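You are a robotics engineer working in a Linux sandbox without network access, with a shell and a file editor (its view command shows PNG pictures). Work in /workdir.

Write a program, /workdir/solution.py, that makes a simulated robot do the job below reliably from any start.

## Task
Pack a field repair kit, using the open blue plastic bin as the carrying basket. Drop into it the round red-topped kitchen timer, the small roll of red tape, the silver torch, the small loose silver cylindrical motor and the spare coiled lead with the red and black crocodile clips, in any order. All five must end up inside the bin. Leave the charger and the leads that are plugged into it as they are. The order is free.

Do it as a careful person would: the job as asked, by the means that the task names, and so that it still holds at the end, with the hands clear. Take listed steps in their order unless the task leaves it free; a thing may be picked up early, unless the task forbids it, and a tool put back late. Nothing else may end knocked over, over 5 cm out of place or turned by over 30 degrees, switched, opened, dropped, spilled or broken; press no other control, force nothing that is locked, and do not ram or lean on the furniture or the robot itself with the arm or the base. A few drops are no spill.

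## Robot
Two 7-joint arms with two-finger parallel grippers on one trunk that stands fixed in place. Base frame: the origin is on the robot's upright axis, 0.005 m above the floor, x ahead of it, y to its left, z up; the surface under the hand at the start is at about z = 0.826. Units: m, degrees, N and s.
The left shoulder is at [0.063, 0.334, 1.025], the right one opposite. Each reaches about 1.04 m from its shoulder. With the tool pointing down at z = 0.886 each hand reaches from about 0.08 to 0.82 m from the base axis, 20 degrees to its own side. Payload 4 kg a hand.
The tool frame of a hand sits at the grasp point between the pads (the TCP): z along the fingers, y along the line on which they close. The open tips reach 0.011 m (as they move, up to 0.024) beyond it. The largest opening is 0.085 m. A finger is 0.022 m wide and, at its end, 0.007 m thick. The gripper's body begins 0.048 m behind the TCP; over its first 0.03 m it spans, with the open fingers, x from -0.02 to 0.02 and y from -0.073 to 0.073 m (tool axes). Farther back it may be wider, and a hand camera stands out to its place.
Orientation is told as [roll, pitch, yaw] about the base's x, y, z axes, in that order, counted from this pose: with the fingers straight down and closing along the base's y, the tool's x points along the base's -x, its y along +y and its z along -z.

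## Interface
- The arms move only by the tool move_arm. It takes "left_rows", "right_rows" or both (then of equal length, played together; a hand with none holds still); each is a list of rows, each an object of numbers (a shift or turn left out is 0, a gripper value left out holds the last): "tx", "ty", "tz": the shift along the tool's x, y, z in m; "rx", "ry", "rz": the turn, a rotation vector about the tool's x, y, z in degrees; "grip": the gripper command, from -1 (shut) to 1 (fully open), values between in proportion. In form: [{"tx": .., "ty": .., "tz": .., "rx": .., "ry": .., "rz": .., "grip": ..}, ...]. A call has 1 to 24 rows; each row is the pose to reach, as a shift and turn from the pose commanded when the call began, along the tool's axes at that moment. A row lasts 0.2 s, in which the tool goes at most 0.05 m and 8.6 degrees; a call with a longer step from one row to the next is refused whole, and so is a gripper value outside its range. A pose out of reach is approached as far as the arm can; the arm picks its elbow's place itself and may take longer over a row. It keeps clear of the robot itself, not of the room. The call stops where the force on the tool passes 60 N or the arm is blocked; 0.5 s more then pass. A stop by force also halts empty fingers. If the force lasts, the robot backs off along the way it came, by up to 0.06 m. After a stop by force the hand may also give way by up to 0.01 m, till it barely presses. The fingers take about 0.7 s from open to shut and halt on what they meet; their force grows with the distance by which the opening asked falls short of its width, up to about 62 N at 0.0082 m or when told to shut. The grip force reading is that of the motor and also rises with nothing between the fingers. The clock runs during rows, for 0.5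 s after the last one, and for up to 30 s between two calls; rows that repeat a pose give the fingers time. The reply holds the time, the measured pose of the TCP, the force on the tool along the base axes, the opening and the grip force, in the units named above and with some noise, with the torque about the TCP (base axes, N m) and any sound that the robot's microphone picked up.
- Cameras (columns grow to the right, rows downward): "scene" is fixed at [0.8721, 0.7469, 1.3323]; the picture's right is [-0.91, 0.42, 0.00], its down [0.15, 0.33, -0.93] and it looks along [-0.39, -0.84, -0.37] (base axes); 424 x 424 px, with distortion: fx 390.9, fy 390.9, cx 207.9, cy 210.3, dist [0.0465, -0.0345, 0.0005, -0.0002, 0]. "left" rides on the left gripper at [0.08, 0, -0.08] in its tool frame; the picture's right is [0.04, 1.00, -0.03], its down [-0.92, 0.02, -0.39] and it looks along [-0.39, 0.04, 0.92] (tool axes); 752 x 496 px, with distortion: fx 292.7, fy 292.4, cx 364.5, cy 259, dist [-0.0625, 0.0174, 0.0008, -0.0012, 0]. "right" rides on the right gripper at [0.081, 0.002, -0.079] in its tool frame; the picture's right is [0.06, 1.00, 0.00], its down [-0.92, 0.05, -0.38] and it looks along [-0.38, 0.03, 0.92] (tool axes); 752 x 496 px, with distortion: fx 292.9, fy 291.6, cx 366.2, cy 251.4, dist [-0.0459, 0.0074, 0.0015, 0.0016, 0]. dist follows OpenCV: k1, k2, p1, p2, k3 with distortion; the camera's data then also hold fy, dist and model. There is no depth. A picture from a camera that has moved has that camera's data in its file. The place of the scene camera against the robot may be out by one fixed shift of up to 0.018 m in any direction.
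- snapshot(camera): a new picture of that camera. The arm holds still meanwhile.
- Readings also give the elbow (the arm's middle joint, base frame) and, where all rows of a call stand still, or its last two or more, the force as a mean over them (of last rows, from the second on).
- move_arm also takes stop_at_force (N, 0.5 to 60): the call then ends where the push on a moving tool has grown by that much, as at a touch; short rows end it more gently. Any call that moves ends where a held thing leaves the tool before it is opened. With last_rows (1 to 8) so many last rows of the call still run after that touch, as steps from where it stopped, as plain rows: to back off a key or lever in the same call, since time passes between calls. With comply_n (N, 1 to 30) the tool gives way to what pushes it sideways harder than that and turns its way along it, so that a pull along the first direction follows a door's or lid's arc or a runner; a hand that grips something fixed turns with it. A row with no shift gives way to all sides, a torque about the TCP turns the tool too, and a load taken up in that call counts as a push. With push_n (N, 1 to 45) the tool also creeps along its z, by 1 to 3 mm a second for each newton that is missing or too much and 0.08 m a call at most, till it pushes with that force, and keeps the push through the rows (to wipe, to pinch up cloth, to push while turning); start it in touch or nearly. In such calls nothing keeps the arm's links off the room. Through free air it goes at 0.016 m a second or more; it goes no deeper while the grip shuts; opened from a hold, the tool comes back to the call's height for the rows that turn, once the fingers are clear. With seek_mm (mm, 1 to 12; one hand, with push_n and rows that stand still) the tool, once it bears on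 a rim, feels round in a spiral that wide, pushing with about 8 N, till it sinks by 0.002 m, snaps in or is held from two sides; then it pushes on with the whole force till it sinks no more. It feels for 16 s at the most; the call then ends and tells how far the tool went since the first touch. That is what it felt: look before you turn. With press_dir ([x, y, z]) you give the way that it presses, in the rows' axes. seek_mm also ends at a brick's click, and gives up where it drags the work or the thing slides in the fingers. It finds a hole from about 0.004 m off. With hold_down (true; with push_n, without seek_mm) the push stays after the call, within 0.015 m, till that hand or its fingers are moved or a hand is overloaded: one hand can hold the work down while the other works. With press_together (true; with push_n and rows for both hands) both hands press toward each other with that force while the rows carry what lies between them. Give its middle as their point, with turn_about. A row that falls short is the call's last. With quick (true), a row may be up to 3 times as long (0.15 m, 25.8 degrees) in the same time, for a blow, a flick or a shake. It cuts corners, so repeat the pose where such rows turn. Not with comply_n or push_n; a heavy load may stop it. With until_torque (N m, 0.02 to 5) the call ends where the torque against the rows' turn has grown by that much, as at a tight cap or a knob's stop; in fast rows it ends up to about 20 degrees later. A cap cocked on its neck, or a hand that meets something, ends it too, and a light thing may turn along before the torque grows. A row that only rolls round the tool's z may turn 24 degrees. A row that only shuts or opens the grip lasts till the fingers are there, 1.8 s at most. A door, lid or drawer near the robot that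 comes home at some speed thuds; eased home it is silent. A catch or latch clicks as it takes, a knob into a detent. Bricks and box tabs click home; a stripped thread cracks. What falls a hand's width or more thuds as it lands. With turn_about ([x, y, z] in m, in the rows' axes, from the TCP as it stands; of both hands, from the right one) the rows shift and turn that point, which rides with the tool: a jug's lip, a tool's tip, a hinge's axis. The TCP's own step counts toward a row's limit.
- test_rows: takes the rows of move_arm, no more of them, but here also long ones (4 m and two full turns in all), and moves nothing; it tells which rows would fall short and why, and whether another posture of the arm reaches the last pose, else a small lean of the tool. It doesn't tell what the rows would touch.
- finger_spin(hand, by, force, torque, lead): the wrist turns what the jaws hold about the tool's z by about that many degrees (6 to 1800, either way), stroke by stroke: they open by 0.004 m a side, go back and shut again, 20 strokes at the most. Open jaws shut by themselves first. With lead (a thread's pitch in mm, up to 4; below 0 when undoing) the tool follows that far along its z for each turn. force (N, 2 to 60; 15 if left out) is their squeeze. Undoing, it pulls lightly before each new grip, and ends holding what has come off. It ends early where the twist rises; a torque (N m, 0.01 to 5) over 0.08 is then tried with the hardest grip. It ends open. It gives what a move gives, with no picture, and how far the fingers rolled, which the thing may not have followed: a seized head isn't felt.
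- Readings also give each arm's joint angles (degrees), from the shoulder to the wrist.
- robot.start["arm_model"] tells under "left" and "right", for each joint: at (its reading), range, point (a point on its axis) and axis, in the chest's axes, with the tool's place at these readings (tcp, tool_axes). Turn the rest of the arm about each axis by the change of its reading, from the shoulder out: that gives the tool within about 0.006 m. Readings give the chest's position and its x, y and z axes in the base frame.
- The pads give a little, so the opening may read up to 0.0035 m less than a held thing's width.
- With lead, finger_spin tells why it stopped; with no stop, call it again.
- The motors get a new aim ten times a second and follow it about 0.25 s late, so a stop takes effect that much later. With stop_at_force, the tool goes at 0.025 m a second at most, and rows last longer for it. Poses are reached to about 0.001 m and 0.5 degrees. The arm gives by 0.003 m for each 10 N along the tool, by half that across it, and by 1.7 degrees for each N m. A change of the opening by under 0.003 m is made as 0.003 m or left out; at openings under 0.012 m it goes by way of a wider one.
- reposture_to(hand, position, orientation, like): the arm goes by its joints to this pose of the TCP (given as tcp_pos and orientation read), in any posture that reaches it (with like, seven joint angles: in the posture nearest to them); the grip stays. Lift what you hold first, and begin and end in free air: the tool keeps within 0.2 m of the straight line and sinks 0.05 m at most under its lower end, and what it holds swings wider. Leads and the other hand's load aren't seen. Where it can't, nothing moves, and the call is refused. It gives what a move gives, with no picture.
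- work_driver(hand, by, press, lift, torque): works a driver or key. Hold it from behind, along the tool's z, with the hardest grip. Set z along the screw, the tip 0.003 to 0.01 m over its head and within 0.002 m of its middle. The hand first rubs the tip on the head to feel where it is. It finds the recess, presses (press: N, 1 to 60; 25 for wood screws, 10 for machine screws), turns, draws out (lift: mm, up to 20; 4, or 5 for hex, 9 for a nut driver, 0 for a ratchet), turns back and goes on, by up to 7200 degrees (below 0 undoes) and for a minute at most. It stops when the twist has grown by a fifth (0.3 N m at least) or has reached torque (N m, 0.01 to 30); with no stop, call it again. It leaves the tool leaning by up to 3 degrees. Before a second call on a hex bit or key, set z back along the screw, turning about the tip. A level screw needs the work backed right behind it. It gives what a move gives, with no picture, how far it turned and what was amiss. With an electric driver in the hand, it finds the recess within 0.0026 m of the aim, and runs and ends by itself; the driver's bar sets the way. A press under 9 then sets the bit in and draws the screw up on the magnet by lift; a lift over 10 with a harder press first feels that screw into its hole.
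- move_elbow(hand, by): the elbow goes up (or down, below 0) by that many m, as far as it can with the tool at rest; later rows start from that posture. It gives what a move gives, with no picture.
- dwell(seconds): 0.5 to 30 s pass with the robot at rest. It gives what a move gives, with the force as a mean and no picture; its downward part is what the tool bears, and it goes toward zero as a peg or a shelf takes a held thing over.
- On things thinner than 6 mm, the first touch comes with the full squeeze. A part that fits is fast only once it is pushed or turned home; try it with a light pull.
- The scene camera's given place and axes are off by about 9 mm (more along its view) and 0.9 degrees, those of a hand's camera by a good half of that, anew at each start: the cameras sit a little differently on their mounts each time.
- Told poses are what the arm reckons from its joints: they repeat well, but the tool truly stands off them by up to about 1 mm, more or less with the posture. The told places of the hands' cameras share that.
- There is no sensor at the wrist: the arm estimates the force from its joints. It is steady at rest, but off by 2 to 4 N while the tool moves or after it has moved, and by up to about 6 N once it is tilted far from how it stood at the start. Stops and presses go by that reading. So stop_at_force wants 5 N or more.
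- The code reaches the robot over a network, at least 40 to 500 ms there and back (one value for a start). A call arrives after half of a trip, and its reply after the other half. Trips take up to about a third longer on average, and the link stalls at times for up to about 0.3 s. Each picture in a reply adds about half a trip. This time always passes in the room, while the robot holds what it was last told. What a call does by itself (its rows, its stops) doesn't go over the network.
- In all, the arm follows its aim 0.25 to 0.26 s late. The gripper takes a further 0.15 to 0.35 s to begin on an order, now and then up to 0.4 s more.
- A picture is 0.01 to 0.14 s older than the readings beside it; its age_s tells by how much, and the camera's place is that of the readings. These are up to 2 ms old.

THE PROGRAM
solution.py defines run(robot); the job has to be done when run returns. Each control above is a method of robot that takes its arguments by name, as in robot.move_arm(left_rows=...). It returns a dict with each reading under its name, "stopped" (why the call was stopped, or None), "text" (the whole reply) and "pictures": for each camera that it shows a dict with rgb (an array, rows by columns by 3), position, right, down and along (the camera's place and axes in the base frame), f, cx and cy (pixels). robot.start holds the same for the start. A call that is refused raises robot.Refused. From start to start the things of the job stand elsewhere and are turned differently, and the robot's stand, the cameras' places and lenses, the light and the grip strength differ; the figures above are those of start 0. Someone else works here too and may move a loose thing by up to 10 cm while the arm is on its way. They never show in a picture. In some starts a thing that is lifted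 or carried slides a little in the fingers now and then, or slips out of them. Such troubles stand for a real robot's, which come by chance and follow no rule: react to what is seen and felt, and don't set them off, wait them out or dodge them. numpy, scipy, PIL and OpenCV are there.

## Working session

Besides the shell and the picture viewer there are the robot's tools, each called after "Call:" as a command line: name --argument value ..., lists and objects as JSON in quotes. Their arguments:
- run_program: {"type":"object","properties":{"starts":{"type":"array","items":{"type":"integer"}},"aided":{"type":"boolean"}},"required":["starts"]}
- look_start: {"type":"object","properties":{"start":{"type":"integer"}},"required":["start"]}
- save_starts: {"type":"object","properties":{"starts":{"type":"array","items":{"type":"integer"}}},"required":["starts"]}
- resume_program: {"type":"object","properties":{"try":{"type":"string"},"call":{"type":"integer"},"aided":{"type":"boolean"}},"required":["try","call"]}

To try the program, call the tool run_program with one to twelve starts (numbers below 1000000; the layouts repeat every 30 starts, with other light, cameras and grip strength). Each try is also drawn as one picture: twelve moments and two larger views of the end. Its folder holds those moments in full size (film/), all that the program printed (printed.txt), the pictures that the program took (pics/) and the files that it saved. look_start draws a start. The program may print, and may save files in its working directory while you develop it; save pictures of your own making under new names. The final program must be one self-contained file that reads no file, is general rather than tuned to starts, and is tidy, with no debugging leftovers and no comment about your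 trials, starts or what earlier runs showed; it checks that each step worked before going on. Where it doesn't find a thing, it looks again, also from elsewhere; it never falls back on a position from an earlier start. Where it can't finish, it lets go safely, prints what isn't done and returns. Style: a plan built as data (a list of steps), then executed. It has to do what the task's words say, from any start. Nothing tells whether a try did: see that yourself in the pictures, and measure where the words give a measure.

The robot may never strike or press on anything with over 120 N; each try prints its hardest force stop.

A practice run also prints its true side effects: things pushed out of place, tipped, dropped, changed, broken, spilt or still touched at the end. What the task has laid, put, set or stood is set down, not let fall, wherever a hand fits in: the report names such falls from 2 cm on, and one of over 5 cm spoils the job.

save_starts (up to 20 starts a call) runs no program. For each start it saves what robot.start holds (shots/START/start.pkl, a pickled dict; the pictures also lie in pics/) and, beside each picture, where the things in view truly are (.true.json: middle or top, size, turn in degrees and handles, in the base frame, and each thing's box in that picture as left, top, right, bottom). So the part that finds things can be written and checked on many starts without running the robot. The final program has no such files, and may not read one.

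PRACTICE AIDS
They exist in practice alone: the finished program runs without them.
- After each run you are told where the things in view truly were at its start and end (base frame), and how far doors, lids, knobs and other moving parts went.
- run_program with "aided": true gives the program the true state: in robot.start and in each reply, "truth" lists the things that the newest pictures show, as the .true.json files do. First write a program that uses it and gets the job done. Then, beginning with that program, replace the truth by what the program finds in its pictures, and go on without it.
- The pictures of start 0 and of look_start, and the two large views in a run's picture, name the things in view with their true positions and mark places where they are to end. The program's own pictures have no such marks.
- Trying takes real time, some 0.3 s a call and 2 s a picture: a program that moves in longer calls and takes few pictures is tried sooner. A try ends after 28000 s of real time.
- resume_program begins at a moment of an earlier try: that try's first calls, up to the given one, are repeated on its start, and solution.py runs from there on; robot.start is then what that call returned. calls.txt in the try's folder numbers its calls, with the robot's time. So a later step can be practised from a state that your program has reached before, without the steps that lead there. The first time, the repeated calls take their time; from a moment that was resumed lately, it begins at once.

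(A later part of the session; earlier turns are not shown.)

```bash
cd /workdir; ls; wc -l src/*; cat src/a_geometry.py
```

```text
dv.py
explore_lib.py
fin.py
mk.sh
mont.py
off.py
pics
runs
shots
solution.py
src
start0
sv.py
t1.py
t10.py
t11.py
t2.py
t3.py
t4.py
t5.py
t6.py
t7.py
t8.py
t9.py
tab.py
  316 src/a_geometry.py
  450 src/b_vision.py
  101 src/c_scene.py
  118 src/d_arm.py
  128 src/e_plan.py
  166 src/f_job.py
   34 src/x_collect.py
   60 src/x_log.py
 1373 total
"""Packs the timer, the tape, the torch, the motor and the clip lead into the blue bin.

The hands' cameras survey the bench and are calibrated on its top. Each thing is then
measured from close by, gripped, lowered into a free part of the bin and checked there.
Lengths are in metres and angles in degrees, in the robot's base frame.
"""
import itertools
from dataclasses import dataclass, field, replace
from functools import cache, cached_property

import cv2
import numpy as np
from scipy import ndimage, optimize
from scipy.spatial.transform import Rotation

UP = np.array([0.0, 0.0, 1.0])
TOOL_DOWN = np.diag([-1.0, 1.0, -1.0])
FULL_OPENING = 0.085
CLEARANCE = 0.025           # kept over obstacles on the way
CAMERA_LEAN = 24.0          # tilt of the tool at which its camera looks about straight down


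# ---------------------------------------------------------------- geometry

def wrap(angle, period=360.0):
    return (angle + period / 2) % period - period / 2


def direction(angle):
    return np.array([np.cos(np.radians(angle)), np.sin(np.radians(angle)), 0.0])


def bearing(vector):
    return float(np.degrees(np.arctan2(vector[1], vector[0])))


def about_z(angle):
    return np.column_stack([direction(angle), direction(angle + 90), UP])


def apart(a, b):
    """Distance in the plane of the bench."""
    return float(np.hypot(a[0] - b[0], a[1] - b[1]))


def at_height(point, z):
    return np.array([point[0], point[1], z])


@dataclass
class Pose:
    """A tool pose. The camera is on the side `heading`; `tilt` swings the tips that way, `lean` to its left."""
    point: np.ndarray
    heading: float
    tilt: float = 0.0
    lean: float = 0.0

    @classmethod
    def of(cls, point, axes):
        angles = Rotation.from_matrix(axes * [1, -1, -1]).as_euler("ZXY", degrees=True)
        return cls(np.array(point, float), angles[0], -angles[2], angles[1])

    @property
    def axes(self):
        ahead, right = direction(self.heading), direction(self.heading - 90)
        tilt, lean = np.radians([self.tilt, self.lean])
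        up, right = np.cos(lean) * UP + np.sin(lean) * right, np.cos(lean) * right - np.sin(lean) * UP
        return np.column_stack([np.cos(tilt) * ahead + np.sin(tilt) * up, right,
                                np.sin(tilt) * ahead - np.cos(tilt) * up])

    def moved(self, shift):
        return replace(self, point=self.point + shift)

    def at_height(self, z):
        return replace(self, point=at_height(self.point, z))

    def carry(self, points):
        return np.asarray(points) @ self.axes.T + self.point


def tip_reach(opening):
    """How far the finger tips stand beyond the TCP; they swing forward as they shut."""
    return 0.024 - 0.013 * (opening / FULL_OPENING) ** 2.4


def bar(start, end, half_x, half_thick, step):
    """Points on a bar between two (y, z) places of the tool frame."""
    start, end = np.array(start), np.array(end)
    length = np.linalg.norm(end - start)
    along = (end - start) / length
    spans = [np.linspace(low, high, int(np.ceil((high - low) / step)) + 1)
             for low, high in ((-half_x, half_x), (0, length), (-half_thick, half_thick))]
    x, s, t = np.meshgrid(*spans, indexing="ij")
    skin = np.ones(x.shape, bool)
    skin[1:-1, 1:-1, 1:-1] = False
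    yz = start + s[skin][:, None] * along + t[skin][:, None] * [-along[1], along[0]]
    return np.column_stack([x[skin], yz])


def hand_parts(opening, step=0.008):
    """The hand's outline at an opening, as named point sets in the tool frame."""
    half, tip, shut = opening / 2, tip_reach(opening), 1 - opening / FULL_OPENING
    knuckle = (0.062 - 0.007 * shut ** 2, -0.081 + 0.024 * shut)
    parts = []
    for side in ([1, 1, 1], [1, -1, 1]):
        parts += [("pad", side * bar((half + 0.0035, tip), (half + 0.0035, tip - 0.037), 0.011, 0.0035, step / 2)),
                  ("finger", side * bar((half + 0.01, tip - 0.006), (half + 0.01, tip - 0.04), 0.011, 0.003, step)),
                  ("link", side * bar((half + 0.024, tip - 0.04), knuckle, 0.0175, 0.0065, step)),
                  ("link", side * bar((knuckle[0], knuckle[1] + 0.004), (knuckle[0], knuckle[1] - 0.006),
                                      0.0175, 0.0065, step)),
                  ("link", side * bar((half + 0.008, tip - 0.037), (0.013, -0.072), 0.02, 0.006, step))]
    turn, z = np.meshgrid(np.linspace(0, 2 * np.pi, 24, endpoint=False), np.arange(-0.09, -0.33, -1.5 * step))
    return parts + [
        ("palm", bar((0, -0.046), (0, -0.09), 0.024, 0.028, step)),
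        ("wrist", np.column_stack([0.039 * np.cos(turn).ravel(), 0.039 * np.sin(turn).ravel(), z.ravel()])),
        ("box", bar((0, -0.073), (0, -0.112), 0.016, 0.017, step) + [-0.051, 0, 0]),
        ("camera", bar((0, -0.072), (0, -0.112), 0.021, 0.019, step) + [0.086, 0, 0]),
        ("camera", bar((0, -0.135), (0, -0.168), 0.018, 0.047, step) + [0.055, 0, 0])]


# ---------------------------------------------------------------- pictures

@dataclass
class Grid:
    """A square-celled patch of a level plane; rows run along x and columns along y."""
    centre: np.ndarray
    half: tuple
    cell: float

    @property
    def shape(self):
        return tuple(2 * int(round(h / self.cell)) + 1 for h in self.half)

    def place(self, row, column):
        return np.stack([self.centre[0] + (np.asarray(row) - self.shape[0] // 2) * self.cell,
                         self.centre[1] + (np.asarray(column) - self.shape[1] // 2) * self.cell], -1)

    def index(self, points):
        return (np.asarray(points)[..., :2] - self.centre[:2]) / self.cell + np.array(self.shape) // 2

    def points(self, z):
        xy = self.place(*np.indices(self.shape))
        return np.dstack([xy, np.full(self.shape, z)])


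class View:
    """One picture of a hand's camera. `mount` is that camera's correction: a shift and a turn."""

    def __init__(self, picture, mount, hand_outline=()):
        self.rgb = np.ascontiguousarray(picture["rgb"], np.uint8)
        self.told_place = np.array(picture["position"], float)
        self.told_axes = np.column_stack([picture[k] for k in ("right", "down", "along")])
        self.lens = np.array([[picture["f"], 0, picture["cx"]],
                              [0, picture.get("fy", picture["f"]), picture["cy"]], [0, 0, 1]])
        self.dist = np.array(picture.get("dist", np.zeros(5)), float)
        self.mount = mount
        rows, columns = self.rgb.shape[:2]
        corners = np.array([[0, 0], [columns, 0], [0, rows], [columns, rows]])
        self.widest = 1.1 * (self.undistort(corners) ** 2).sum(1).max()
        self.hand_outline = hand_outline
        self.mask_hand()

    def mask_hand(self):
        self.clear = ~self.silhouette(self.hand_outline, grow=10 if self.mount.any() else 30)

    @cached_property
    def colours(self):
        return colour_maps(self)

    @property
    def place(self):
        return self.told_place + self.told_axes @ self.mount[:3]

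    @property
    def axes(self):
        return self.told_axes @ cv2.Rodrigues(self.mount[3:])[0]

    def undistort(self, pixels):
        pixels = np.asarray(pixels, float).reshape(-1, 1, 2)
        stop = (cv2.TERM_CRITERIA_COUNT, 30, 0)
        return cv2.undistortPointsIter(pixels, self.lens, self.dist, None, None, stop).reshape(-1, 2)

    def project(self, points):
        """Pixels of points; those outside the lens's field come out far off the picture."""
        local = (np.asarray(points) - self.place) @ self.axes
        depth = np.maximum(local[..., 2], 1e-4)
        x, y = local[..., 0] / depth, local[..., 1] / depth
        k1, k2, p1, p2, k3 = self.dist
        r2 = x * x + y * y
        gain = 1 + r2 * (k1 + r2 * (k2 + r2 * k3))
        u = self.lens[0, 0] * (x * gain + 2 * p1 * x * y + p2 * (r2 + 2 * x * x)) + self.lens[0, 2]
        v = self.lens[1, 1] * (y * gain + 2 * p2 * x * y + p1 * (r2 + 2 * y * y)) + self.lens[1, 2]
        return np.where((r2 < self.widest)[..., None], np.stack([u, v], -1), -1e4)

    def rays(self, pixels):
        flat = self.undistort(pixels)
        return np.column_stack([flat, np.ones(len(flat))]) @ self.axes.T

    def on_plane(self, pixels, z):
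        rays = self.rays(pixels)
        return self.place + rays * ((z - self.place[2]) / rays[:, 2:])

    def slide(self, point, z):
        """Where the line of sight through a point has the height z."""
        return self.place + (point - self.place) * (z - self.place[2]) / (point[2] - self.place[2])

    def silhouette(self, bodies, grow=0):
        """The pixels that some convex point sets cover."""
        mask = np.zeros(self.rgb.shape[:2], np.uint8)
        for body in bodies:
            pixels = self.project(body)
            pixels = pixels[pixels[:, 0] > -1e3]
            if len(pixels) > 2:
                hull = cv2.convexHull(np.round(pixels).astype(np.int32))
                cv2.fillConvexPoly(mask, hull, 1)
                if grow:
                    cv2.polylines(mask, [hull], True, 1, 2 * grow)
        return mask > 0

    def sample(self, image, points):
        """Values of a picture-sized array at some points in the room, 0 outside the picture."""
        pixels = self.project(points)
        return ndimage.map_coordinates(image, [pixels[..., 1], pixels[..., 0]], np.float32, order=1)

    def top(self, grid, z):
        """The picture laid onto a level plane, and the cells that it shows."""
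        pixels = self.project(grid.points(z)).astype(np.float32)
        return (cv2.remap(self.rgb, pixels, None, cv2.INTER_LINEAR, borderMode=cv2.BORDER_REPLICATE),
                cv2.remap(self.clear.view(np.uint8), pixels, None, cv2.INTER_NEAREST) > 0)


# ---------------------------------------------------------------- bench height and camera mounts

def rough_bench_height(views, heights):
    """The height at which the pictures, laid onto a level plane, agree best."""
    grid = Grid(np.array([0.65, 0.0]), (0.3, 0.5), 0.004)

    def agreement(z):
        layers = []
        for view in views:
            rgb, seen = view.top(grid, z)
            light = np.log(rgb.astype(np.float32) + 10)
            layers.append((cv2.GaussianBlur(light, (0, 0), 1.2) - cv2.GaussianBlur(light, (0, 0), 4),
                           ndimage.binary_erosion(seen, iterations=5)))
        total = weight = 0.0
        for (a, seen_a), (b, seen_b) in itertools.combinations(layers, 2):
            both = seen_a & seen_b
            a, b = np.tanh(a[both] / 0.08), np.tanh(b[both] / 0.08)
            total += (a * b).sum()
            weight += np.sqrt((a * a).sum() * (b * b).sum())
        return total / (weight + 100)

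    return float(max(heights, key=agreement))


def matched_pixels(views, z, search, widest_turn):
    """Patches of the mat found again in other views: (view, pixels, other view, pixels there)."""
    grid, radius = Grid(np.array([0.72, 0.0]), (0.33, 0.6), 0.001), 18
    layers = []
    for view in views:
        rgb, seen = view.top(grid, z)
        light = np.log(rgb[..., 0].astype(np.float32) + rgb[..., 1] + 20)
        detail = cv2.GaussianBlur(light, (0, 0), 1.2) - cv2.GaussianBlur(light, (0, 0), 5)
        span = 2 * (radius + search) + 3
        whole = cv2.erode(seen.view(np.uint8), np.ones((span, span), np.uint8), borderValue=0) > 0
        on_mat = cv2.blur(is_mat(cv2.medianBlur(rgb, 11)).astype(np.float32), (2 * radius + 5,) * 2) > 0.97
        layers.append((detail, whole & on_mat))
    matches = []
    for i, j in itertools.combinations(range(len(views)), 2):
        if np.degrees(Rotation.from_matrix(views[i].axes.T @ views[j].axes).magnitude()) > widest_turn:
            continue
        cells = np.argwhere((layers[i][1] & layers[j][1])[::24, ::24]) * 24
        pairs = []
        for row, column in cells:
            patch, area = (layers[k][0][row - r:row + r + 1, column - r:column + r + 1]
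                           for k, r in ((i, radius), (j, radius + search)))
            score = cv2.matchTemplate(area, patch, cv2.TM_CCOEFF_NORMED)
            r, c = np.unravel_index(score.argmax(), score.shape)
            if score[r, c] > 0.7 and 0 < min(r, c) and max(r, c) < 2 * search:
                pairs.append((row, column, row + r - search + peak_offset(score[r - 1:r + 2, c]),
                              column + c - search + peak_offset(score[r, c - 1:c + 2])))
        if len(pairs) >= 5:
            pairs = np.array(pairs)
            a, b = (np.column_stack([grid.place(*part.T), np.full(len(pairs), z)])
                    for part in (pairs[:, :2], pairs[:, 2:]))
            matches.append((views[i], views[i].project(a), views[j], views[j].project(b)))
    return matches


def peak_offset(three):
    return 0.5 * (three[0] - three[2]) / min(three[0] - 2 * three[1] + three[2], -1e-9)


def calibrate(views, mounts, z):
    """Corrects the mounts in place so that all views agree on the mat; gives its height and the misfit."""
    spread = np.tile([0.004, 0.004, 0.008, 0.008, 0.008, 0.008], len(mounts))
    misfit = np.inf
    for search, widest_turn in ((11, 40), (9, 75), (6, 180), (3, 180)):
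        matches = matched_pixels(views, z, search, widest_turn)
        if not matches:
            break

        def errors(x):
            for mount, values in zip(mounts, (x[1:] * spread).reshape(-1, 6)):
                mount[:] = values
            gaps = [(a.on_plane(pa, x[0] / 100) - b.on_plane(pb, x[0] / 100))[:, :2].ravel() / 0.0005
                    for a, pa, b, pb in matches]
            return np.concatenate(gaps + [2 * x[1:]])

        fit = optimize.least_squares(errors, np.r_[100 * z, np.concatenate(mounts) / spread],
                                     loss="soft_l1", max_nfev=25)
        misfit = 0.0005 * float(np.median(np.abs(errors(fit.x))))
        z = fit.x[0] / 100
    return z, misfit
```

```bash
cd /workdir; cat src/b_vision.py
```

```text
# ---------------------------------------------------------------- colours

def ramp(value, zero, one):
    return np.clip((value - zero) / (one - zero), 0, 1)


def tints(rgb):
    """Red and blue against green, as logarithms, and the brightness."""
    r, g, b = np.moveaxis(cv2.GaussianBlur(rgb.astype(np.float32), (0, 0), 0.7) + 4, -1, 0)
    return np.log(r / g), np.log(b / g), np.maximum(np.maximum(r, g), b)


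def is_mat(rgb):
    red, blue, _ = tints(rgb)
    return (red < -0.27) & (blue > -0.25) & (blue < 0.36)


def colour_maps(view):
    """For each colour that matters, how well each pixel fits it (0 to 255)."""
    red, blue, light = tints(view.rgb)
    warmth = red - blue
    maps = {"red": ramp(red - 0.85 * np.abs(blue), 0.14, 0.3),
            "blue": ramp(blue, 0.3, 0.42) * ramp(red, 0.1, -0.05),
            "bluish": ramp(blue, 0.05, 0.5),
            "mat": ramp(red, -0.18, -0.32) * ramp(blue, 0.42, 0.32)}
    wooden = (warmth > 0.2) & (red > 0) & (maps["red"] == 0) & view.clear
    wood_warmth = np.clip(np.median(warmth[wooden]), 0.25, 0.55) if wooden.mean() > 0.04 else 0.42
    light = light / np.median(np.r_[0.75 * light[wooden], light[(maps["mat"] == 1) & view.clear], 120])
    warm = ramp(warmth, 0.35 * wood_warmth, 0.7 * wood_warmth)
    grey = (1 - warm) * ramp(red, -0.28, -0.16) * ramp(blue, 0.32, 0.2) * ramp(red + blue, -0.32, -0.2)
    maps["red"] *= ramp(light, 0.28, 0.48)
    maps["dark"] = ramp(light, 0.6, 0.42) * ramp(red, -0.65, -0.4) * (1 - maps["red"])
    maps["wood"] = warm * (1 - maps["red"]) * ramp(red, -0.1, -0.03) * ramp(light, 0.25, 0.4)
    maps["grey"] = grey * (1 - maps["red"]) * ramp(light, 0.5, 0.7)
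    maps["shiny"] = maps["grey"] * ramp(light, 0.6, 1.0)
    maps["cord"] = maps["red"] + maps["dark"]
    maps = {name: np.round(255 * value).astype(np.uint8) for name, value in maps.items()}
    printed = (255 * ramp(red + blue, -0.12, -0.22) * ramp(red, 0.16, 0.08)).astype(np.uint8)
    closed = cv2.morphologyEx(maps["mat"], cv2.MORPH_CLOSE, disc(7))
    maps["mat"] = np.maximum(maps["mat"], np.minimum(closed, printed))
    return maps


def disc(radius):
    return cv2.getStructuringElement(cv2.MORPH_ELLIPSE, (2 * int(round(radius)) + 1,) * 2)


def mosaic(views, grid, z, scene):
    """The views' colour maps merged on a level plane, each cell mostly from straight above it."""
    points = grid.points(z).astype(np.float32)
    total, maps = np.zeros(grid.shape, np.float32), {}
    for view in views:
        pixels = view.project(points).astype(np.float32)
        clear = view.clear & ~view.silhouette(scene.bin.panels() if scene.bin else [], grow=2)
        weight = cv2.remap(clear.astype(np.float32), pixels, None, cv2.INTER_NEAREST)
        weight *= ((view.place[2] - z) / np.linalg.norm(points - view.place, axis=-1)) ** 16
        total += weight
        for name, values in view.colours.items():
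            maps[name] = maps.get(name, 0) + weight * cv2.remap(values, pixels, None, cv2.INTER_LINEAR)
    maps = {name: values / (255 * total + 1e-20) for name, values in maps.items()}
    maps["seen"] = (total > 0).astype(np.float32)
    off_mat = np.ones(grid.shape, np.float32)
    if scene.mat_corners is not None:
        cv2.fillConvexPoly(off_mat, np.round(grid.index(scene.mat_corners)[:, ::-1]).astype(np.int32), 0)
    maps["bench"] = np.minimum(maps["mat"] + maps["wood"] * off_mat, 1)
    return maps


def largest_patch(mask):
    labels, count = ndimage.label(mask)
    return labels == 1 + np.bincount(labels.ravel())[1:].argmax() if count else mask


def enclosing_box(grid, mask):
    """Middle, length, width and angle of the smallest rectangle round some cells."""
    centre, (a, b), angle = cv2.minAreaRect(grid.place(*np.nonzero(mask)).astype(np.float32))
    return (centre, a, b, angle) if a > b else (centre, b, a, angle + 90)


def find_mat(views, scene):
    """The corners of a rectangle just inside the cutting mat."""
    grid = Grid(*BENCH, 0.004)
    mat = (mosaic(views, grid, scene.z, scene)["mat"] > 0.7).astype(np.uint8)
    centre, length, width, angle = enclosing_box(grid, largest_patch(cv2.morphologyEx(mat, cv2.MORPH_OPEN, disc(3))))
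    return cv2.boxPoints((centre, (length - 0.03, width - 0.03), angle))


# ---------------------------------------------------------------- the things

@dataclass
class Shape:
    """How a thing of nominal size looks from above, and how it is handled.

    Its own x runs along it. `marks` holds (colour, weight, points): the weighted mean colours
    at these points add up to 1 where the thing fits perfectly.
    """
    solid: np.ndarray               # points on its surface
    marks: list
    level: float                    # height of the outline that is seen from above
    least_fit: float
    grips: list                     # (x, y, width, turns of the hand from the thing's x, cost)
    tip_height: float = 0.002       # of the finger tips in a grip
    colours: tuple = ()             # those that it shows on any face
    surround: np.ndarray = None     # points that a larger thing with a similar part would cover
    round: bool = False
    most_tipping: float = 35.0      # as it is let go
    most_fall: float = 0.03


def mm(*numbers):
    return np.reshape(numbers, (-1, 2)) / 1000


def circle(radius):
    return np.array([direction(angle)[:2] for angle in range(0, 360, 10)]) * radius / 1000


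def oblong(x0, x1, half_width):
    return mm(x0, -half_width, x1, -half_width, x1, half_width, x0, half_width)


def band(polygon, nearest, farthest, step=1.0):
    """Points between two distances (mm) from a polygon's edge; inside counts below 0."""
    contour = (polygon * 1000).astype(np.float32)
    radius = np.linalg.norm(contour, axis=1).max() + max(farthest, 0)
    ticks = np.arange(-radius, radius, step)
    points = np.stack(np.meshgrid(ticks, ticks), -1).reshape(-1, 2) @ about_z(31)[:2, :2]
    depth = np.array([-cv2.pointPolygonTest(contour, point, True) for point in points.tolist()])
    return points[(depth >= nearest) & (depth <= farthest)] / 1000


def prism(polygon, height):
    """Points on the foot and the top of an upright prism."""
    face = np.vstack([np.linspace(a, b, int(np.linalg.norm(b - a) / 0.008) + 1, endpoint=False)
                      for a, b in zip(polygon, np.roll(polygon, 1, axis=0))] + [band(polygon, -99, -3, 7)])
    return np.vstack([np.column_stack([face, np.full(len(face), z)]) for z in (0, height)])


def timer_shape():
    top = circle(31.5)
    marks = [("red", 0.5, band(top, -99, -14, 3)), ("red", 0.5, band(top, -6, 0)), ("red", -0.6, band(top, 0, 7))]
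    return Shape(prism(top, 0.063), marks, level=0.05, least_fit=0.82, grips=[(0, 0, 0.063, ANY_TURN, 0)],
                 tip_height=0.018, colours=("red", "grey"), round=True, most_tipping=12, most_fall=0.012)


def tape_shape():
    roll = circle(30.5)
    marks = [("red", 1.0, band(roll, -9, 0)), ("red", -0.8, band(roll, 0, 7)), ("red", -0.8, band(roll, -99, -12, 3))]
    return Shape(prism(roll, 0.019), marks, level=0.017, least_fit=0.7, grips=[(0, 0, 0.06, ANY_TURN, 0)],
                 colours=("red",), round=True)


def torch_shape():
    side = mm(-89, 15, 22, 15, 48, 23.5, 89, 23.5)
    body = np.vstack([side, side[::-1] * [1, -1]])
    gleam = body * [1, 0.85]
    marks = [("shiny", 0.3, band(gleam, -99, 0, 2)), ("grey", 0.4, band(gleam, -7, 0, 1.5)),
             ("shiny", -0.6, band(gleam, 0, 7, 1.5)), ("bench", 0.25, band(body, 3, 14, 3)),
             ("dark", 0.05, band(oblong(-2, 17, 6), -99, 0))]
    solid = np.vstack([np.column_stack([np.full(12, x), circle(1000 * np.interp(x, *side.T))[::3]])
                       + (0.019 + 0.05 * x) * UP for x in np.linspace(-0.089, 0.089, 23)])
    grips = [(x, 0, 0.031, (0, 180), cost) for x, cost in ((0.004, 0), (-0.012, 1), (-0.028, 3), (-0.048, 8))]
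    return Shape(solid, marks, level=0.025, least_fit=0.62, grips=grips, colours=("grey",))


def motor_shape():
    can, body = oblong(-13.5, 9.5, 11), oblong(-13.5, 13.5, 11)
    marks = [("grey", 0.6, band(can, -99, 0, 0.7)), ("grey", -0.5, band(can, 0, 4, 0.7)),
             ("bench", 0.3, band(body, 4, 10)), ("grey", 0.1, band(oblong(-21, -14.5, 1), -99, 0, 0.5)),
             ("bench", -0.1, band(oblong(10, 13, 10), -99, 0, 0.7))]
    grips = [(0, 0, 0.022, (0, 180), 0), (-0.0045, 0, 0.036, (90, 270), 12)]
    return Shape(np.vstack([prism(body, 0.016), [-0.0225, 0, 0.008]]), marks, level=0.016, least_fit=0.7,
                 grips=grips, colours=("grey", "dark"), surround=band(body, 6, 14, 2))


def lead_shape(side):
    """The hank with its clips at the wide end; `side` is -1 when it lies on its back."""
    hank = [1, side] * mm(-48, 2, -46, 7, -30, 11, -14, 13, 15, 17, 28, 19.5, 35, 17, 38, 8, 42, -2, 42, -10,
                          36, -14, 20, -15.5, 8, -14, -2, -9, -13, -3, -22, -5, -36, -9, -43, -8, -46, -4)
    clip = [1, side] * mm(-12, 0, -12, 6, 36, 7.5, 34, 3, 42, -2, 42, -10, 20, -10.5, 5, -7.5)
    marks = [("cord", 0.6, band(hank, -99, 0, 1.2)), ("cord", -0.5, band(hank, 0, 6, 1.2)),
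             ("red", 0.25, band(clip, -99, 0)), ("dark", 0.15, band(hank, -4, 0))]
    grips = [(x, 0.002 * side, 0.036, (0, 180), cost) for x, cost in ((0.027, 0), (0.032, 1.5), (0.022, 2))]
    grips += [(0.026, 0.002 * side, 0.038, (-20, 20, 160, 200), 10),
              (-0.032, 0.001 * side, 0.021, (10 * side, 180 + 10 * side), 8)]
    return Shape(prism(hank, 0.017), marks, level=0.011, least_fit=0.66, grips=grips, tip_height=-0.002,
                 colours=("cord",), surround=band(hank, 5, 14, 2))


def lump_shape(length, width, height):
    """A thing that lies on an unusual face, as a plain block."""
    outline = oblong(-500 * length, 500 * length, 500 * width)
    core = band(0.6 * outline, -99, 0)
    return Shape(prism(outline, height), [("seen", 1, core), ("bench", -1, core)], level=0.7 * height, least_fit=0.8,
                 grips=[(0, 0, width, (0, 180), 0)] + [(0, 0, length, (90, 270), 12)] * bool(length < 0.074),
                 tip_height=max(height - max(0.026, 0.7 * width), 0))


ANY_TURN = range(0, 360, 15)
SHAPES = {"torch": [torch_shape()], "timer": [timer_shape()], "tape": [tape_shape()],
          "lead": [lead_shape(1), lead_shape(-1)], "motor": [motor_shape()]}
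BENCH = (np.array([0.6, 0.0]), (0.47, 0.75))        # middle and half size of what the arms can work on


@dataclass
class Thing:
    """A shape where it was found on the bench."""
    shape: Shape
    centre: np.ndarray
    angle: float
    scale: float = 1.0
    fit: float = 0.0

    def place(self, points):
        return self.centre[:2] + self.scale * np.asarray(points) @ about_z(self.angle)[:2, :2].T

    @property
    def body(self):
        return self.centre + self.scale * self.shape.solid @ about_z(self.angle).T

    @property
    def size(self):
        return self.scale * np.ptp(self.shape.solid, axis=0)

    @property
    def certainty(self):
        return self.fit - self.shape.least_fit


class Closeup:
    """A fine mosaic round a thing."""

    def __init__(self, thing, views, scene):
        self.grid = Grid(thing.centre, (0.6 * thing.size[0] + 0.035,) * 2, 0.0007)
        self.maps = mosaic(views, self.grid, thing.centre[2] + thing.shape.level, scene)
        bulky = (self.maps["seen"] - self.maps["bench"] > 0.5).astype(np.uint8)
        self.maps["bulky"] = cv2.morphologyEx(bulky, cv2.MORPH_OPEN, disc(9)).astype(np.float32)

    def mean(self, colour, thing, points):
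        return ndimage.map_coordinates(self.maps[colour], self.grid.index(thing.place(points)).T, order=1).mean()

    def fit(self, thing, least_seen=0.7):
        return sum(weight * self.mean(colour, thing, points) / max(self.mean("seen", thing, points), least_seen)
                   for colour, weight, points in thing.shape.marks)


def rough_fits(shape, maps, grid, z):
    """The best few places and angles of a shape in a mosaic."""
    best, best_angle = np.full(grid.shape, -9.0, np.float32), np.zeros(grid.shape)
    radius = int(1.1 * max(np.linalg.norm(points, axis=1).max() for _, _, points in shape.marks) / grid.cell) + 2
    for angle, scale in ([(0, 0.9), (0, 1.0), (0, 1.1)] if shape.round else [(a, 0.96) for a in range(0, 360, 12)]):
        kernels = {}
        for colour, weight, points in shape.marks:
            cells = np.round(scale * points @ about_z(angle)[:2, :2].T / grid.cell).astype(int) + radius
            kernel = kernels.setdefault(colour, np.zeros((2 * radius + 1,) * 2, np.float32))
            np.add.at(kernel, tuple(cells.T), weight / len(points))
        fit = sum(cv2.filter2D(maps[colour], -1, kernel, borderType=cv2.BORDER_CONSTANT)
                  for colour, kernel in kernels.items())
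        best_angle[fit > best] = angle
        best = np.maximum(best, fit)
    peaks = np.argwhere((best == ndimage.maximum_filter(best, radius)) & (best > shape.least_fit - 0.35))
    peaks = sorted(map(tuple, peaks), key=lambda peak: -best[peak])[:5]
    return [Thing(shape, at_height(grid.place(*peak), z), best_angle[peak]) for peak in peaks]


def fine_fit(rough, views, scene):
    closeup, shape = Closeup(rough, views, scene), rough.shape

    def thing_at(x):
        return Thing(shape, rough.centre + at_height(x / 1000, 0), rough.angle + x[2],
                     float(np.clip(1 + x[3] / 100, 0.8, 1.22)))

    def descend(start):
        return optimize.minimize(lambda x: -closeup.fit(thing_at(x)), start, method="Nelder-Mead", options={
            "initial_simplex": start + np.vstack([np.zeros(4), np.diag([3.0, 3, 6, 5])]), "xatol": 0.2, "fatol": 1e-3})

    turns = (0,) if shape.round else (0, 180) if rough.size[0] > 2 * rough.size[1] else (0, 90, 180, 270)
    result = descend(min((descend(np.array([0, 0, turn, -3.0])) for turn in turns), key=lambda r: r.fun).x)
    thing = thing_at(result.x)
    attached = 0 if shape.surround is None else ramp(closeup.mean("bulky", thing, shape.surround), 0.01, 0.07)
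    return replace(thing, fit=-result.fun - 0.1 * attached)


def sightings(kind, views, scene, grid):
    """What looks like a thing of this kind within a grid, best first."""
    maps = mosaic(views, grid, scene.z + SHAPES[kind][0].level, scene)
    found = [fine_fit(rough, views, scene)
             for shape in SHAPES[kind] for rough in rough_fits(shape, maps, grid, scene.z)]
    return sorted(found, key=lambda thing: -thing.certainty)


def strays(kind, views, scene, grid):
    """What is new on the bench and has the colours of this kind and the size of one of its faces."""
    shape = SHAPES[kind][0]
    size = np.ptp(shape.solid, axis=0)
    maps = mosaic(views, grid, scene.z + 0.6 * np.median(size), scene)
    known = scene.obstacles(without=kind).grown(0.004).at(grid.points(0)) > scene.z + 0.004
    new = ((maps["seen"] - maps["bench"] > 0.5) & ~known).astype(np.uint8)
    labels, count = ndimage.label(cv2.morphologyEx(new, cv2.MORPH_OPEN, disc(0.004 / grid.cell)))
    found = []
    for patch in (labels == label for label in range(1, count + 1)):
        centre, length, width, angle = enclosing_box(grid, patch)
        misfit, face = min((np.abs(np.log((np.array([length, width]) + grid.cell) / face[:2])).max(), face)
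                           for face in itertools.permutations(size))
        if misfit < 0.5 and sum(maps[colour][patch].mean() for colour in shape.colours) > 0.6:
            found.append(Thing(lump_shape(*face), at_height(centre, scene.z), angle, fit=0.9 - 0.2 * misfit))
    return sorted(found, key=lambda thing: -thing.certainty)


def still_there(thing, view, scene):
    """False if the view shows the thing's place and the thing isn't at it."""
    closeup = Closeup(thing, [view], scene)
    shifted = [replace(thing, centre=thing.centre + [x, y, 0]) for x, y in itertools.product((-0.003, 0, 0.003), repeat=2)]
    return (closeup.mean("seen", thing, thing.shape.marks[0][2]) < 0.3
            or max(closeup.fit(trial, least_seen=0.05) for trial in shifted) > thing.fit - 0.25)


# ---------------------------------------------------------------- the bin

FRONT_SHARE = 0.54          # height of the bin's low front wall against that of the others


@dataclass
class Bin:
    """The bin by its rim; its own x runs from the middle of its foot toward the low front wall."""
    centre: np.ndarray
    angle: float
    length: float
    width: float
    height: float

    def to_base(self, points):
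        return np.asarray(points) @ about_z(self.angle).T + self.centre

    def to_local(self, points):
        return (np.asarray(points) - self.centre) @ about_z(self.angle)

    @property
    def rim_z(self):
        return self.centre[2] + self.height

    @property
    def walls(self):
        """The left, right, front and back wall's upper edge: its distances from the middle and its heights."""
        return (np.array([self.width, self.width, self.length - 0.005, self.length]) / 2,
                self.height * np.array([1, 1, FRONT_SHARE, 1]))

    def rim(self, outward=0.0):
        """Points along each wall's upper edge."""
        run = np.linspace(-0.45, 0.45, 24)
        (left, right, front, back), heights = self.walls[0] + outward, self.walls[1]
        lines = [(run * self.length, left), (run * self.length, -right),
                 (front, 0.8 * run * self.width), (-back, run * self.width)]
        return self.to_base([np.column_stack(np.broadcast_arrays(*line, z)) for line, z in zip(lines, heights)])

    def panels(self):
        """Points round each wall and round the floor."""
        top = np.array([[1, -1, 2], [1, 1, 2], [-1, 1, 2], [-1, -1, 2]]) * [self.length, self.width, self.height] / 2
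        edges = [np.linspace(a, b, 12) for a, b in zip(top, np.roll(top, -1, axis=0))]
        feet = [edge * [0.95, 0.93, 0] for edge in edges]
        edges[0] = edges[0] * [0.98, 1, FRONT_SHARE]
        walls = [np.linspace(foot, edge, 5) for foot, edge in zip(feet, edges)]
        return [self.to_base(np.vstack(points)) for points in walls + [feet]]


def rough_bin(views, scene):
    """The bin as the largest patch that is blue from all sides, a rim's height over the bench."""
    height, grid = scene.bin.height if scene.bin else 0.115, Grid(*BENCH, 0.004)
    points, blue, seen = grid.points(scene.z + height), 0.0, 0.0
    for view in views:
        mask = cv2.morphologyEx((view.colours["blue"] > 127).astype(np.uint8), cv2.MORPH_OPEN, disc(2))
        for contour in cv2.findContours(mask, cv2.RETR_EXTERNAL, cv2.CHAIN_APPROX_SIMPLE)[0]:
            cv2.fillConvexPoly(mask, cv2.convexHull(contour), 1)
        blue += view.sample(mask & view.clear, points)
        seen += view.sample(view.clear, points)
    patch = largest_patch(blue > 0.7 * seen + 0.1)
    if patch.sum() * grid.cell ** 2 < 0.015:
        return None
    centre, length, width, angle = enclosing_box(grid, patch)
    return Bin(at_height(centre, scene.z), angle, length, width, height)


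def rim_pixels(box, view, search):
    """Where the blue ends near each wall's expected edge, if that wall is seen from within."""
    offsets = np.arange(-search - 0.004, search + 0.004, 0.0005)
    lines = box.rim()[:, :, None] + (box.rim(1.0) - box.rim())[:, :, None] * offsets[:, None]
    blue, clear = view.sample(view.colours["bluish"], lines) / 255, view.sample(view.clear, lines) > 0.99
    fall = -ndimage.gaussian_filter1d(blue, 2, axis=2, order=1)
    fall[~ndimage.minimum_filter1d(clear, 13, axis=2)] = 0
    fall[(np.roll(blue, 7, axis=2) < 0.69) | (np.roll(blue, -7, axis=2) > 0.69)] = 0
    fall[..., :8] = fall[..., -8:] = 0
    x, y, _ = box.to_local(view.place)
    within = np.array([y, -y, x, -x]) < box.walls[0] + 0.005
    return [(side, view.project(lines[side, k, fall[side, k].argmax()]))
            for side, k in np.argwhere(fall.max(axis=2) > 0.027) if within[side]]


def fit_rim(box, views, sized, searches):
    """The bin fitted to the edges in the views, and the number of edge points on each of its walls."""
    def changed(x):
        return Bin(box.centre + [x[0], x[1], 0], box.angle + 500 * x[2],
                   box.length + x[3], box.width + x[4], box.height + x[5])

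    def errors(x):
        trial = changed(x)
        distances, heights = trial.walls
        origins, ways = trial.to_local(places), rays @ about_z(trial.angle)
        hits = origins + ways * ((heights[sides] - origins[:, 2]) / ways[:, 2])[:, None]
        gaps = np.abs(np.where(sides < 2, hits[:, 1], hits[:, 0])) - distances[sides]
        return np.r_[gaps, x * ([0.01] * 3 + [100 if sized else 0.05] * 3)] / 0.001

    for search in searches:
        edges = [(view, *zip(*found)) for view in views if (found := rim_pixels(box, view, search))]
        if not edges:
            return box, np.zeros(4)
        sides = np.concatenate([sides for _, sides, _ in edges])
        places = np.vstack([np.tile(view.place, (len(pixels), 1)) for view, _, pixels in edges])
        rays = np.vstack([view.rays(pixels) for view, _, pixels in edges])
        fit = optimize.least_squares(errors, np.zeros(6), loss="soft_l1", x_scale=0.001)
        box = changed(fit.x)
    return box, np.bincount(sides[np.abs(fit.fun[:-6]) < 1.5], minlength=4)


def find_bin(views, scene):
    """The bin in these views, or None. A size that the scene already holds is kept."""
    rough = rough_bin(views, scene)
    if rough is None:
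        return None
    sized = scene.bin is not None
    starts = [replace(scene.bin or rough, centre=rough.centre, angle=rough.angle + turn) for turn in (0, 180)]
    fits = [fit_rim(start, views, sized, (0.03, 0.012, 0.005)) for start in starts]
    box, support = min(fits, key=lambda fit: bin_mismatch(fit[0], views))
    plausible = 0.17 < box.length < 0.3 and 0.11 < box.width < 0.2 and 0.08 < box.height < 0.17
    pinned = support.reshape(2, 2).max(axis=1).min() >= 10 and support.sum() >= 36 and (sized or support.min() >= 16)
    return box if plausible and pinned else None


def bin_mismatch(box, views):
    """The number of pixels in which the bin's walls and the blue in the views disagree."""
    return sum(((view.silhouette(box.panels()) != (view.colours["blue"] > 127)) & view.clear).sum() for view in views)


def bin_shifted(box, before, after):
    """Whether blue and bench have changed places round the bin between two pictures of the fixed camera."""
    blue, bench = ([sum(view.colours[name].astype(int) for name in names) > 200 for view in (before, after)]
                   for names in (["blue"], ["mat", "wood"]))
    swapped = ndimage.binary_opening((blue[0] & bench[1]) | (bench[0] & blue[1]), np.ones((2, 2)))
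    return swapped[after.silhouette(box.panels(), grow=25)].sum() > 0.012 * after.silhouette(box.panels()).sum() + 10
```

```bash
cd /workdir; cat src/c_scene.py src/d_arm.py
```

```text
# ---------------------------------------------------------------- the bench as heights

@dataclass
class Relief:
    """The height of what stands in each cell of a grid."""
    grid: Grid
    heights: np.ndarray

    def at(self, points):
        cells = np.clip(np.round(self.grid.index(points)).astype(int), 0, np.array(self.grid.shape) - 1)
        return self.heights[cells[..., 0], cells[..., 1]]

    def overlap(self, points):
        """How far each point lies under the relief."""
        return self.at(points) - points[..., 2]

    def resting(self, places, points):
        """For each place, the lift that the points need to stay over the relief when shifted there."""
        stride = [self.grid.shape[1], 1]
        starts = np.round(self.grid.index(places)).astype(int) @ stride
        offsets = np.round(points[:, :2] / self.grid.cell).astype(int) @ stride
        return (self.heights.take(starts[:, None] + offsets, mode="clip") - points[:, 2].astype(np.float32)).max(axis=1)

    def grown(self, margin):
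        return Relief(self.grid, cv2.dilate(self.heights, disc(margin / self.grid.cell)))

    def with_blocks(self, bodies):
        heights = self.heights.copy()
        for body in bodies:
            cells = footprint(self.grid, body)
            heights[cells] = np.maximum(heights[cells], body[:, 2].max())
        return Relief(self.grid, heights)


def footprint(grid, body, margin=0.0):
    mask = np.zeros(grid.shape, np.uint8)
    cv2.fillConvexPoly(mask, cv2.convexHull(np.round(grid.index(body)[:, ::-1]).astype(np.int32)), 1)
    return cv2.dilate(mask, disc(margin / grid.cell)) > 0


@dataclass
class Scene:
    """What is known of the bench."""
    z: float                                        # height of the mat
    mat_corners: np.ndarray = None
    bin: Bin = None
    contents: np.ndarray = None                     # the cells of BIN_GRID that are taken
    clutter: Relief = None
    things: dict = field(default_factory=dict)      # the job's things that lie on the bench

    def obstacles(self, without=None, clutter=None):
        bodies = [thing.body for kind, thing in self.things.items() if kind != without]
        return (clutter or self.clutter).with_blocks(bodies + [np.vstack(self.bin.panels())])


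def heights_by_thickness(taken, cell, steps):
    """Heights for the taken cells; `steps` pairs the least thickness of a patch with the height assumed for it."""
    heights = np.zeros(taken.shape, np.float32)
    for thickness, height in steps:
        heights[cv2.morphologyEx(taken.astype(np.uint8), cv2.MORPH_OPEN, disc(thickness / 2 / cell)) > 0] = height
    return heights


def find_clutter(views, scene, grid):
    """All that is neither bench nor one of the job's things."""
    maps = mosaic(views, grid, scene.z + 0.008, scene)
    taken = maps["seen"] - maps["bench"] > 0.55
    for thing in scene.things.values():
        taken &= ~footprint(grid, thing.body, 0.002 + 4 * thing.size[2] ** 2)
    steps = ((0.0025, 0.008), (0.009, 0.014), (0.014, 0.024), (0.028, 0.036), (0.07, 0.05))
    return Relief(grid, heights_by_thickness(taken, grid.cell, steps) + np.float32(scene.z))


BIN_GRID = Grid(np.zeros(2), (0.34, 0.3), 0.002)    # in the bin's frame


def find_contents(views, box):
    """The cells of the bin's floor that are clearly less blue than the bin."""
    points = BIN_GRID.points(0.025)
    floor = (np.abs(points[..., :2]) < np.array([box.length, box.width]) / 2 - 0.008).all(axis=-1)
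    taken = np.zeros(BIN_GRID.shape, bool)
    for view in views:
        blue, clear = (view.sample(image, box.to_base(points)) for image in (tints(view.rgb)[1], view.clear))
        shown = floor & (clear > 0.99)
        taken |= shown & (blue < 0.65 * np.percentile(np.r_[blue[shown], 0.5], 80))
    return ndimage.binary_opening(ndimage.binary_closing(taken, disc(2)), disc(1))


def bin_relief(box, contents=None):
    """The bin's floor, walls and contents, in its own frame. The back wall has a lip."""
    x, y, _ = np.moveaxis(BIN_GRID.points(0), -1, 0)
    side, front, back = box.width / 2 - np.abs(y), box.length / 2 - x, box.length / 2 + x
    heights = np.full(BIN_GRID.shape, 0.005, np.float32)
    if contents is not None:
        heights += heights_by_thickness(contents, BIN_GRID.cell, ((0, 0.02), (0.02, 0.033), (0.036, 0.047), (0.052, 0.065)))
    heights[(side < 0.007) | (front < 0.008) | (back < 0.01)] = FRONT_SHARE * box.height
    wall = (side < 0.005) | (back < 0.017) | ((front < 0.008) & (side < 0.015))
    heights[wall & (np.minimum(side, np.minimum(front, back)) > -0.003)] = box.height
    return Relief(BIN_GRID, heights)


# ---------------------------------------------------------------- arms

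class Setback(Exception):
    """A step did not work as planned."""


class Arm:
    """One arm: its readings, its reach and its moves."""

    def __init__(self, robot, hand):
        self.robot, self.hand = robot, hand
        self.side = 1 if hand == "left" else -1
        self.reading = robot.start
        self.mount = np.zeros(6)
        self.load = None            # outline of the held thing, in the tool frame
        model = robot.start["arm_model"][hand]
        joints = np.array([model["point"][1], model["point"][3], model["point"][5], model["tcp"]])
        self.upper, self.fore, self.palm = np.linalg.norm(np.diff(joints, axis=0), axis=1)
        self.shoulder = at_height(model["point"][0], joints[0, 2]) + robot.start["chest position"]

    def read(self, name):
        return np.array(self.reading[f"{self.hand}_{name}"], float)

    @property
    def pose(self):
        axes = Rotation.from_euler("xyz", self.read("orientation"), degrees=True).as_matrix() @ TOOL_DOWN
        return Pose.of(self.read("tcp_pos"), axes)

    @property
    def opening(self):
        return float(np.clip(self.read("opening"), 0, FULL_OPENING))

    def body(self):
        """Points of the hand and its load, in the tool frame."""
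        hand = hand_points(round(self.opening, 3))
        return hand if self.load is None else np.vstack([hand, self.load])

    def outward(self, point):
        return bearing(point - self.shoulder)

    def unwound(self, pose):
        """The pose's heading within the one turn that the wrist has."""
        outward = self.outward(pose.point)
        return outward + wrap(pose.heading - outward)

    def posture(self, pose):
        """Joint angles for a pose with the elbow up; None where a joint would be near its end."""
        axes = pose.axes
        wrist = pose.point - self.palm * axes[:, 2] - self.shoulder
        span = np.linalg.norm(wrist)
        if not 0.27 < span < self.upper + self.fore - 0.012:
            return None
        elbow = np.arccos((span ** 2 - self.upper ** 2 - self.fore ** 2) / (2 * self.upper * self.fore))
        lift = np.arccos(wrist[2] / span) - np.arcsin(self.fore * np.sin(elbow) / span)
        turn = np.arctan2(wrist[1], wrist[0])
        local = Rotation.from_euler("ZY", [turn, lift + elbow]).as_matrix().T @ axes
        sign = 1 if local[0, 2] > 0 else -1
        twist, bend = np.arctan2(sign * local[1, 2], sign * local[0, 2]), sign * np.arccos(min(local[2, 2], 1))
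        roll = np.arctan2(-sign * local[2, 1], sign * local[2, 0])
        angles = np.degrees([-self.side * turn, lift, 0, elbow, self.side * twist, bend, self.side * roll])
        return angles if abs(angles[5]) < 113 and abs(wrap(pose.heading - self.outward(pose.point))) < 150 else None

    def reaches(self, *poses):
        return all(self.posture(pose) is not None for pose in poses)

    def line(self, start, end, step=0.03):
        """Evenly spaced poses after `start`, up to `end`."""
        a, b = (np.r_[p.point, self.unwound(p), p.tilt, p.lean] for p in (start, end))
        count = int(np.ceil(max(np.linalg.norm((b - a)[:3]) / step, np.abs(b - a)[3:].sum() / 7.5, 1)))
        return [Pose(p[:3], *p[3:]) for p in np.linspace(a, b, count + 1)[1:]]

    def follow(self, waypoints, step=0.03, **options):
        """Moves through the waypoints. Gives the reason if the move was stopped, else None."""
        poses = [p for a, b in zip([self.pose] + waypoints, waypoints) for p in self.line(a, b, step)]
        poses += poses[-1:] * 2
        for first in range(0, len(poses), 24):
            here, part = self.pose, poses[first:first + 24]
            rows = []
            for pose in part:
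                turn = Rotation.from_matrix(here.axes.T @ pose.axes).as_rotvec(degrees=True)
                values = np.r_[(pose.point - here.point) @ here.axes, turn].tolist()
                rows.append(dict(zip(("tx", "ty", "tz", "rx", "ry", "rz"), values)))
            self.reading = self.robot.move_arm(**{f"{self.hand}_rows": rows}, **options)
            if self.reading["stopped"]:
                return self.reading["stopped"]
            if np.linalg.norm(self.pose.point - part[-1].point) > 0.012:
                return "the arm fell short"
        return None

    def go(self, waypoints, step=0.035, **options):
        stopped = self.follow(waypoints, step, **options)
        if stopped:
            raise Setback(stopped)

    def set_opening(self, opening):
        row = {"grip": float(np.clip(2 * opening / FULL_OPENING - 1, -1, 1))}
        self.reading = self.robot.move_arm(**{f"{self.hand}_rows": [row] * 3})

    def reposture(self, pose):
        angles = Rotation.from_matrix(pose.axes @ TOOL_DOWN).as_euler("xyz", degrees=True)
        self.reading = self.robot.reposture_to(hand=self.hand, position=pose.point.tolist(),
                                               orientation=angles.tolist(), like=self.posture(pose).tolist())

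    def look(self):
        picture = self.robot.snapshot(camera=self.hand)["pictures"][self.hand]
        bodies = [points for name, points in hand_parts(self.opening) if name != "camera"]
        if self.load is not None:
            bodies.append(self.load)
        return View(picture, self.mount, [self.pose.carry(body) for body in bodies])


def viewing_pose(target, distance, heading, slant, lean=0.0):
    """The tool pose that shows `target` above the fingers, seen `slant` off the vertical."""
    pose = Pose(np.zeros(3), heading, CAMERA_LEAN - 10 + slant, lean)
    sight = Pose(np.zeros(3), heading, slant, lean).axes[:, 2]
    return pose.moved(target - distance * sight - pose.axes @ [0.08, 0.0, -0.078])
```

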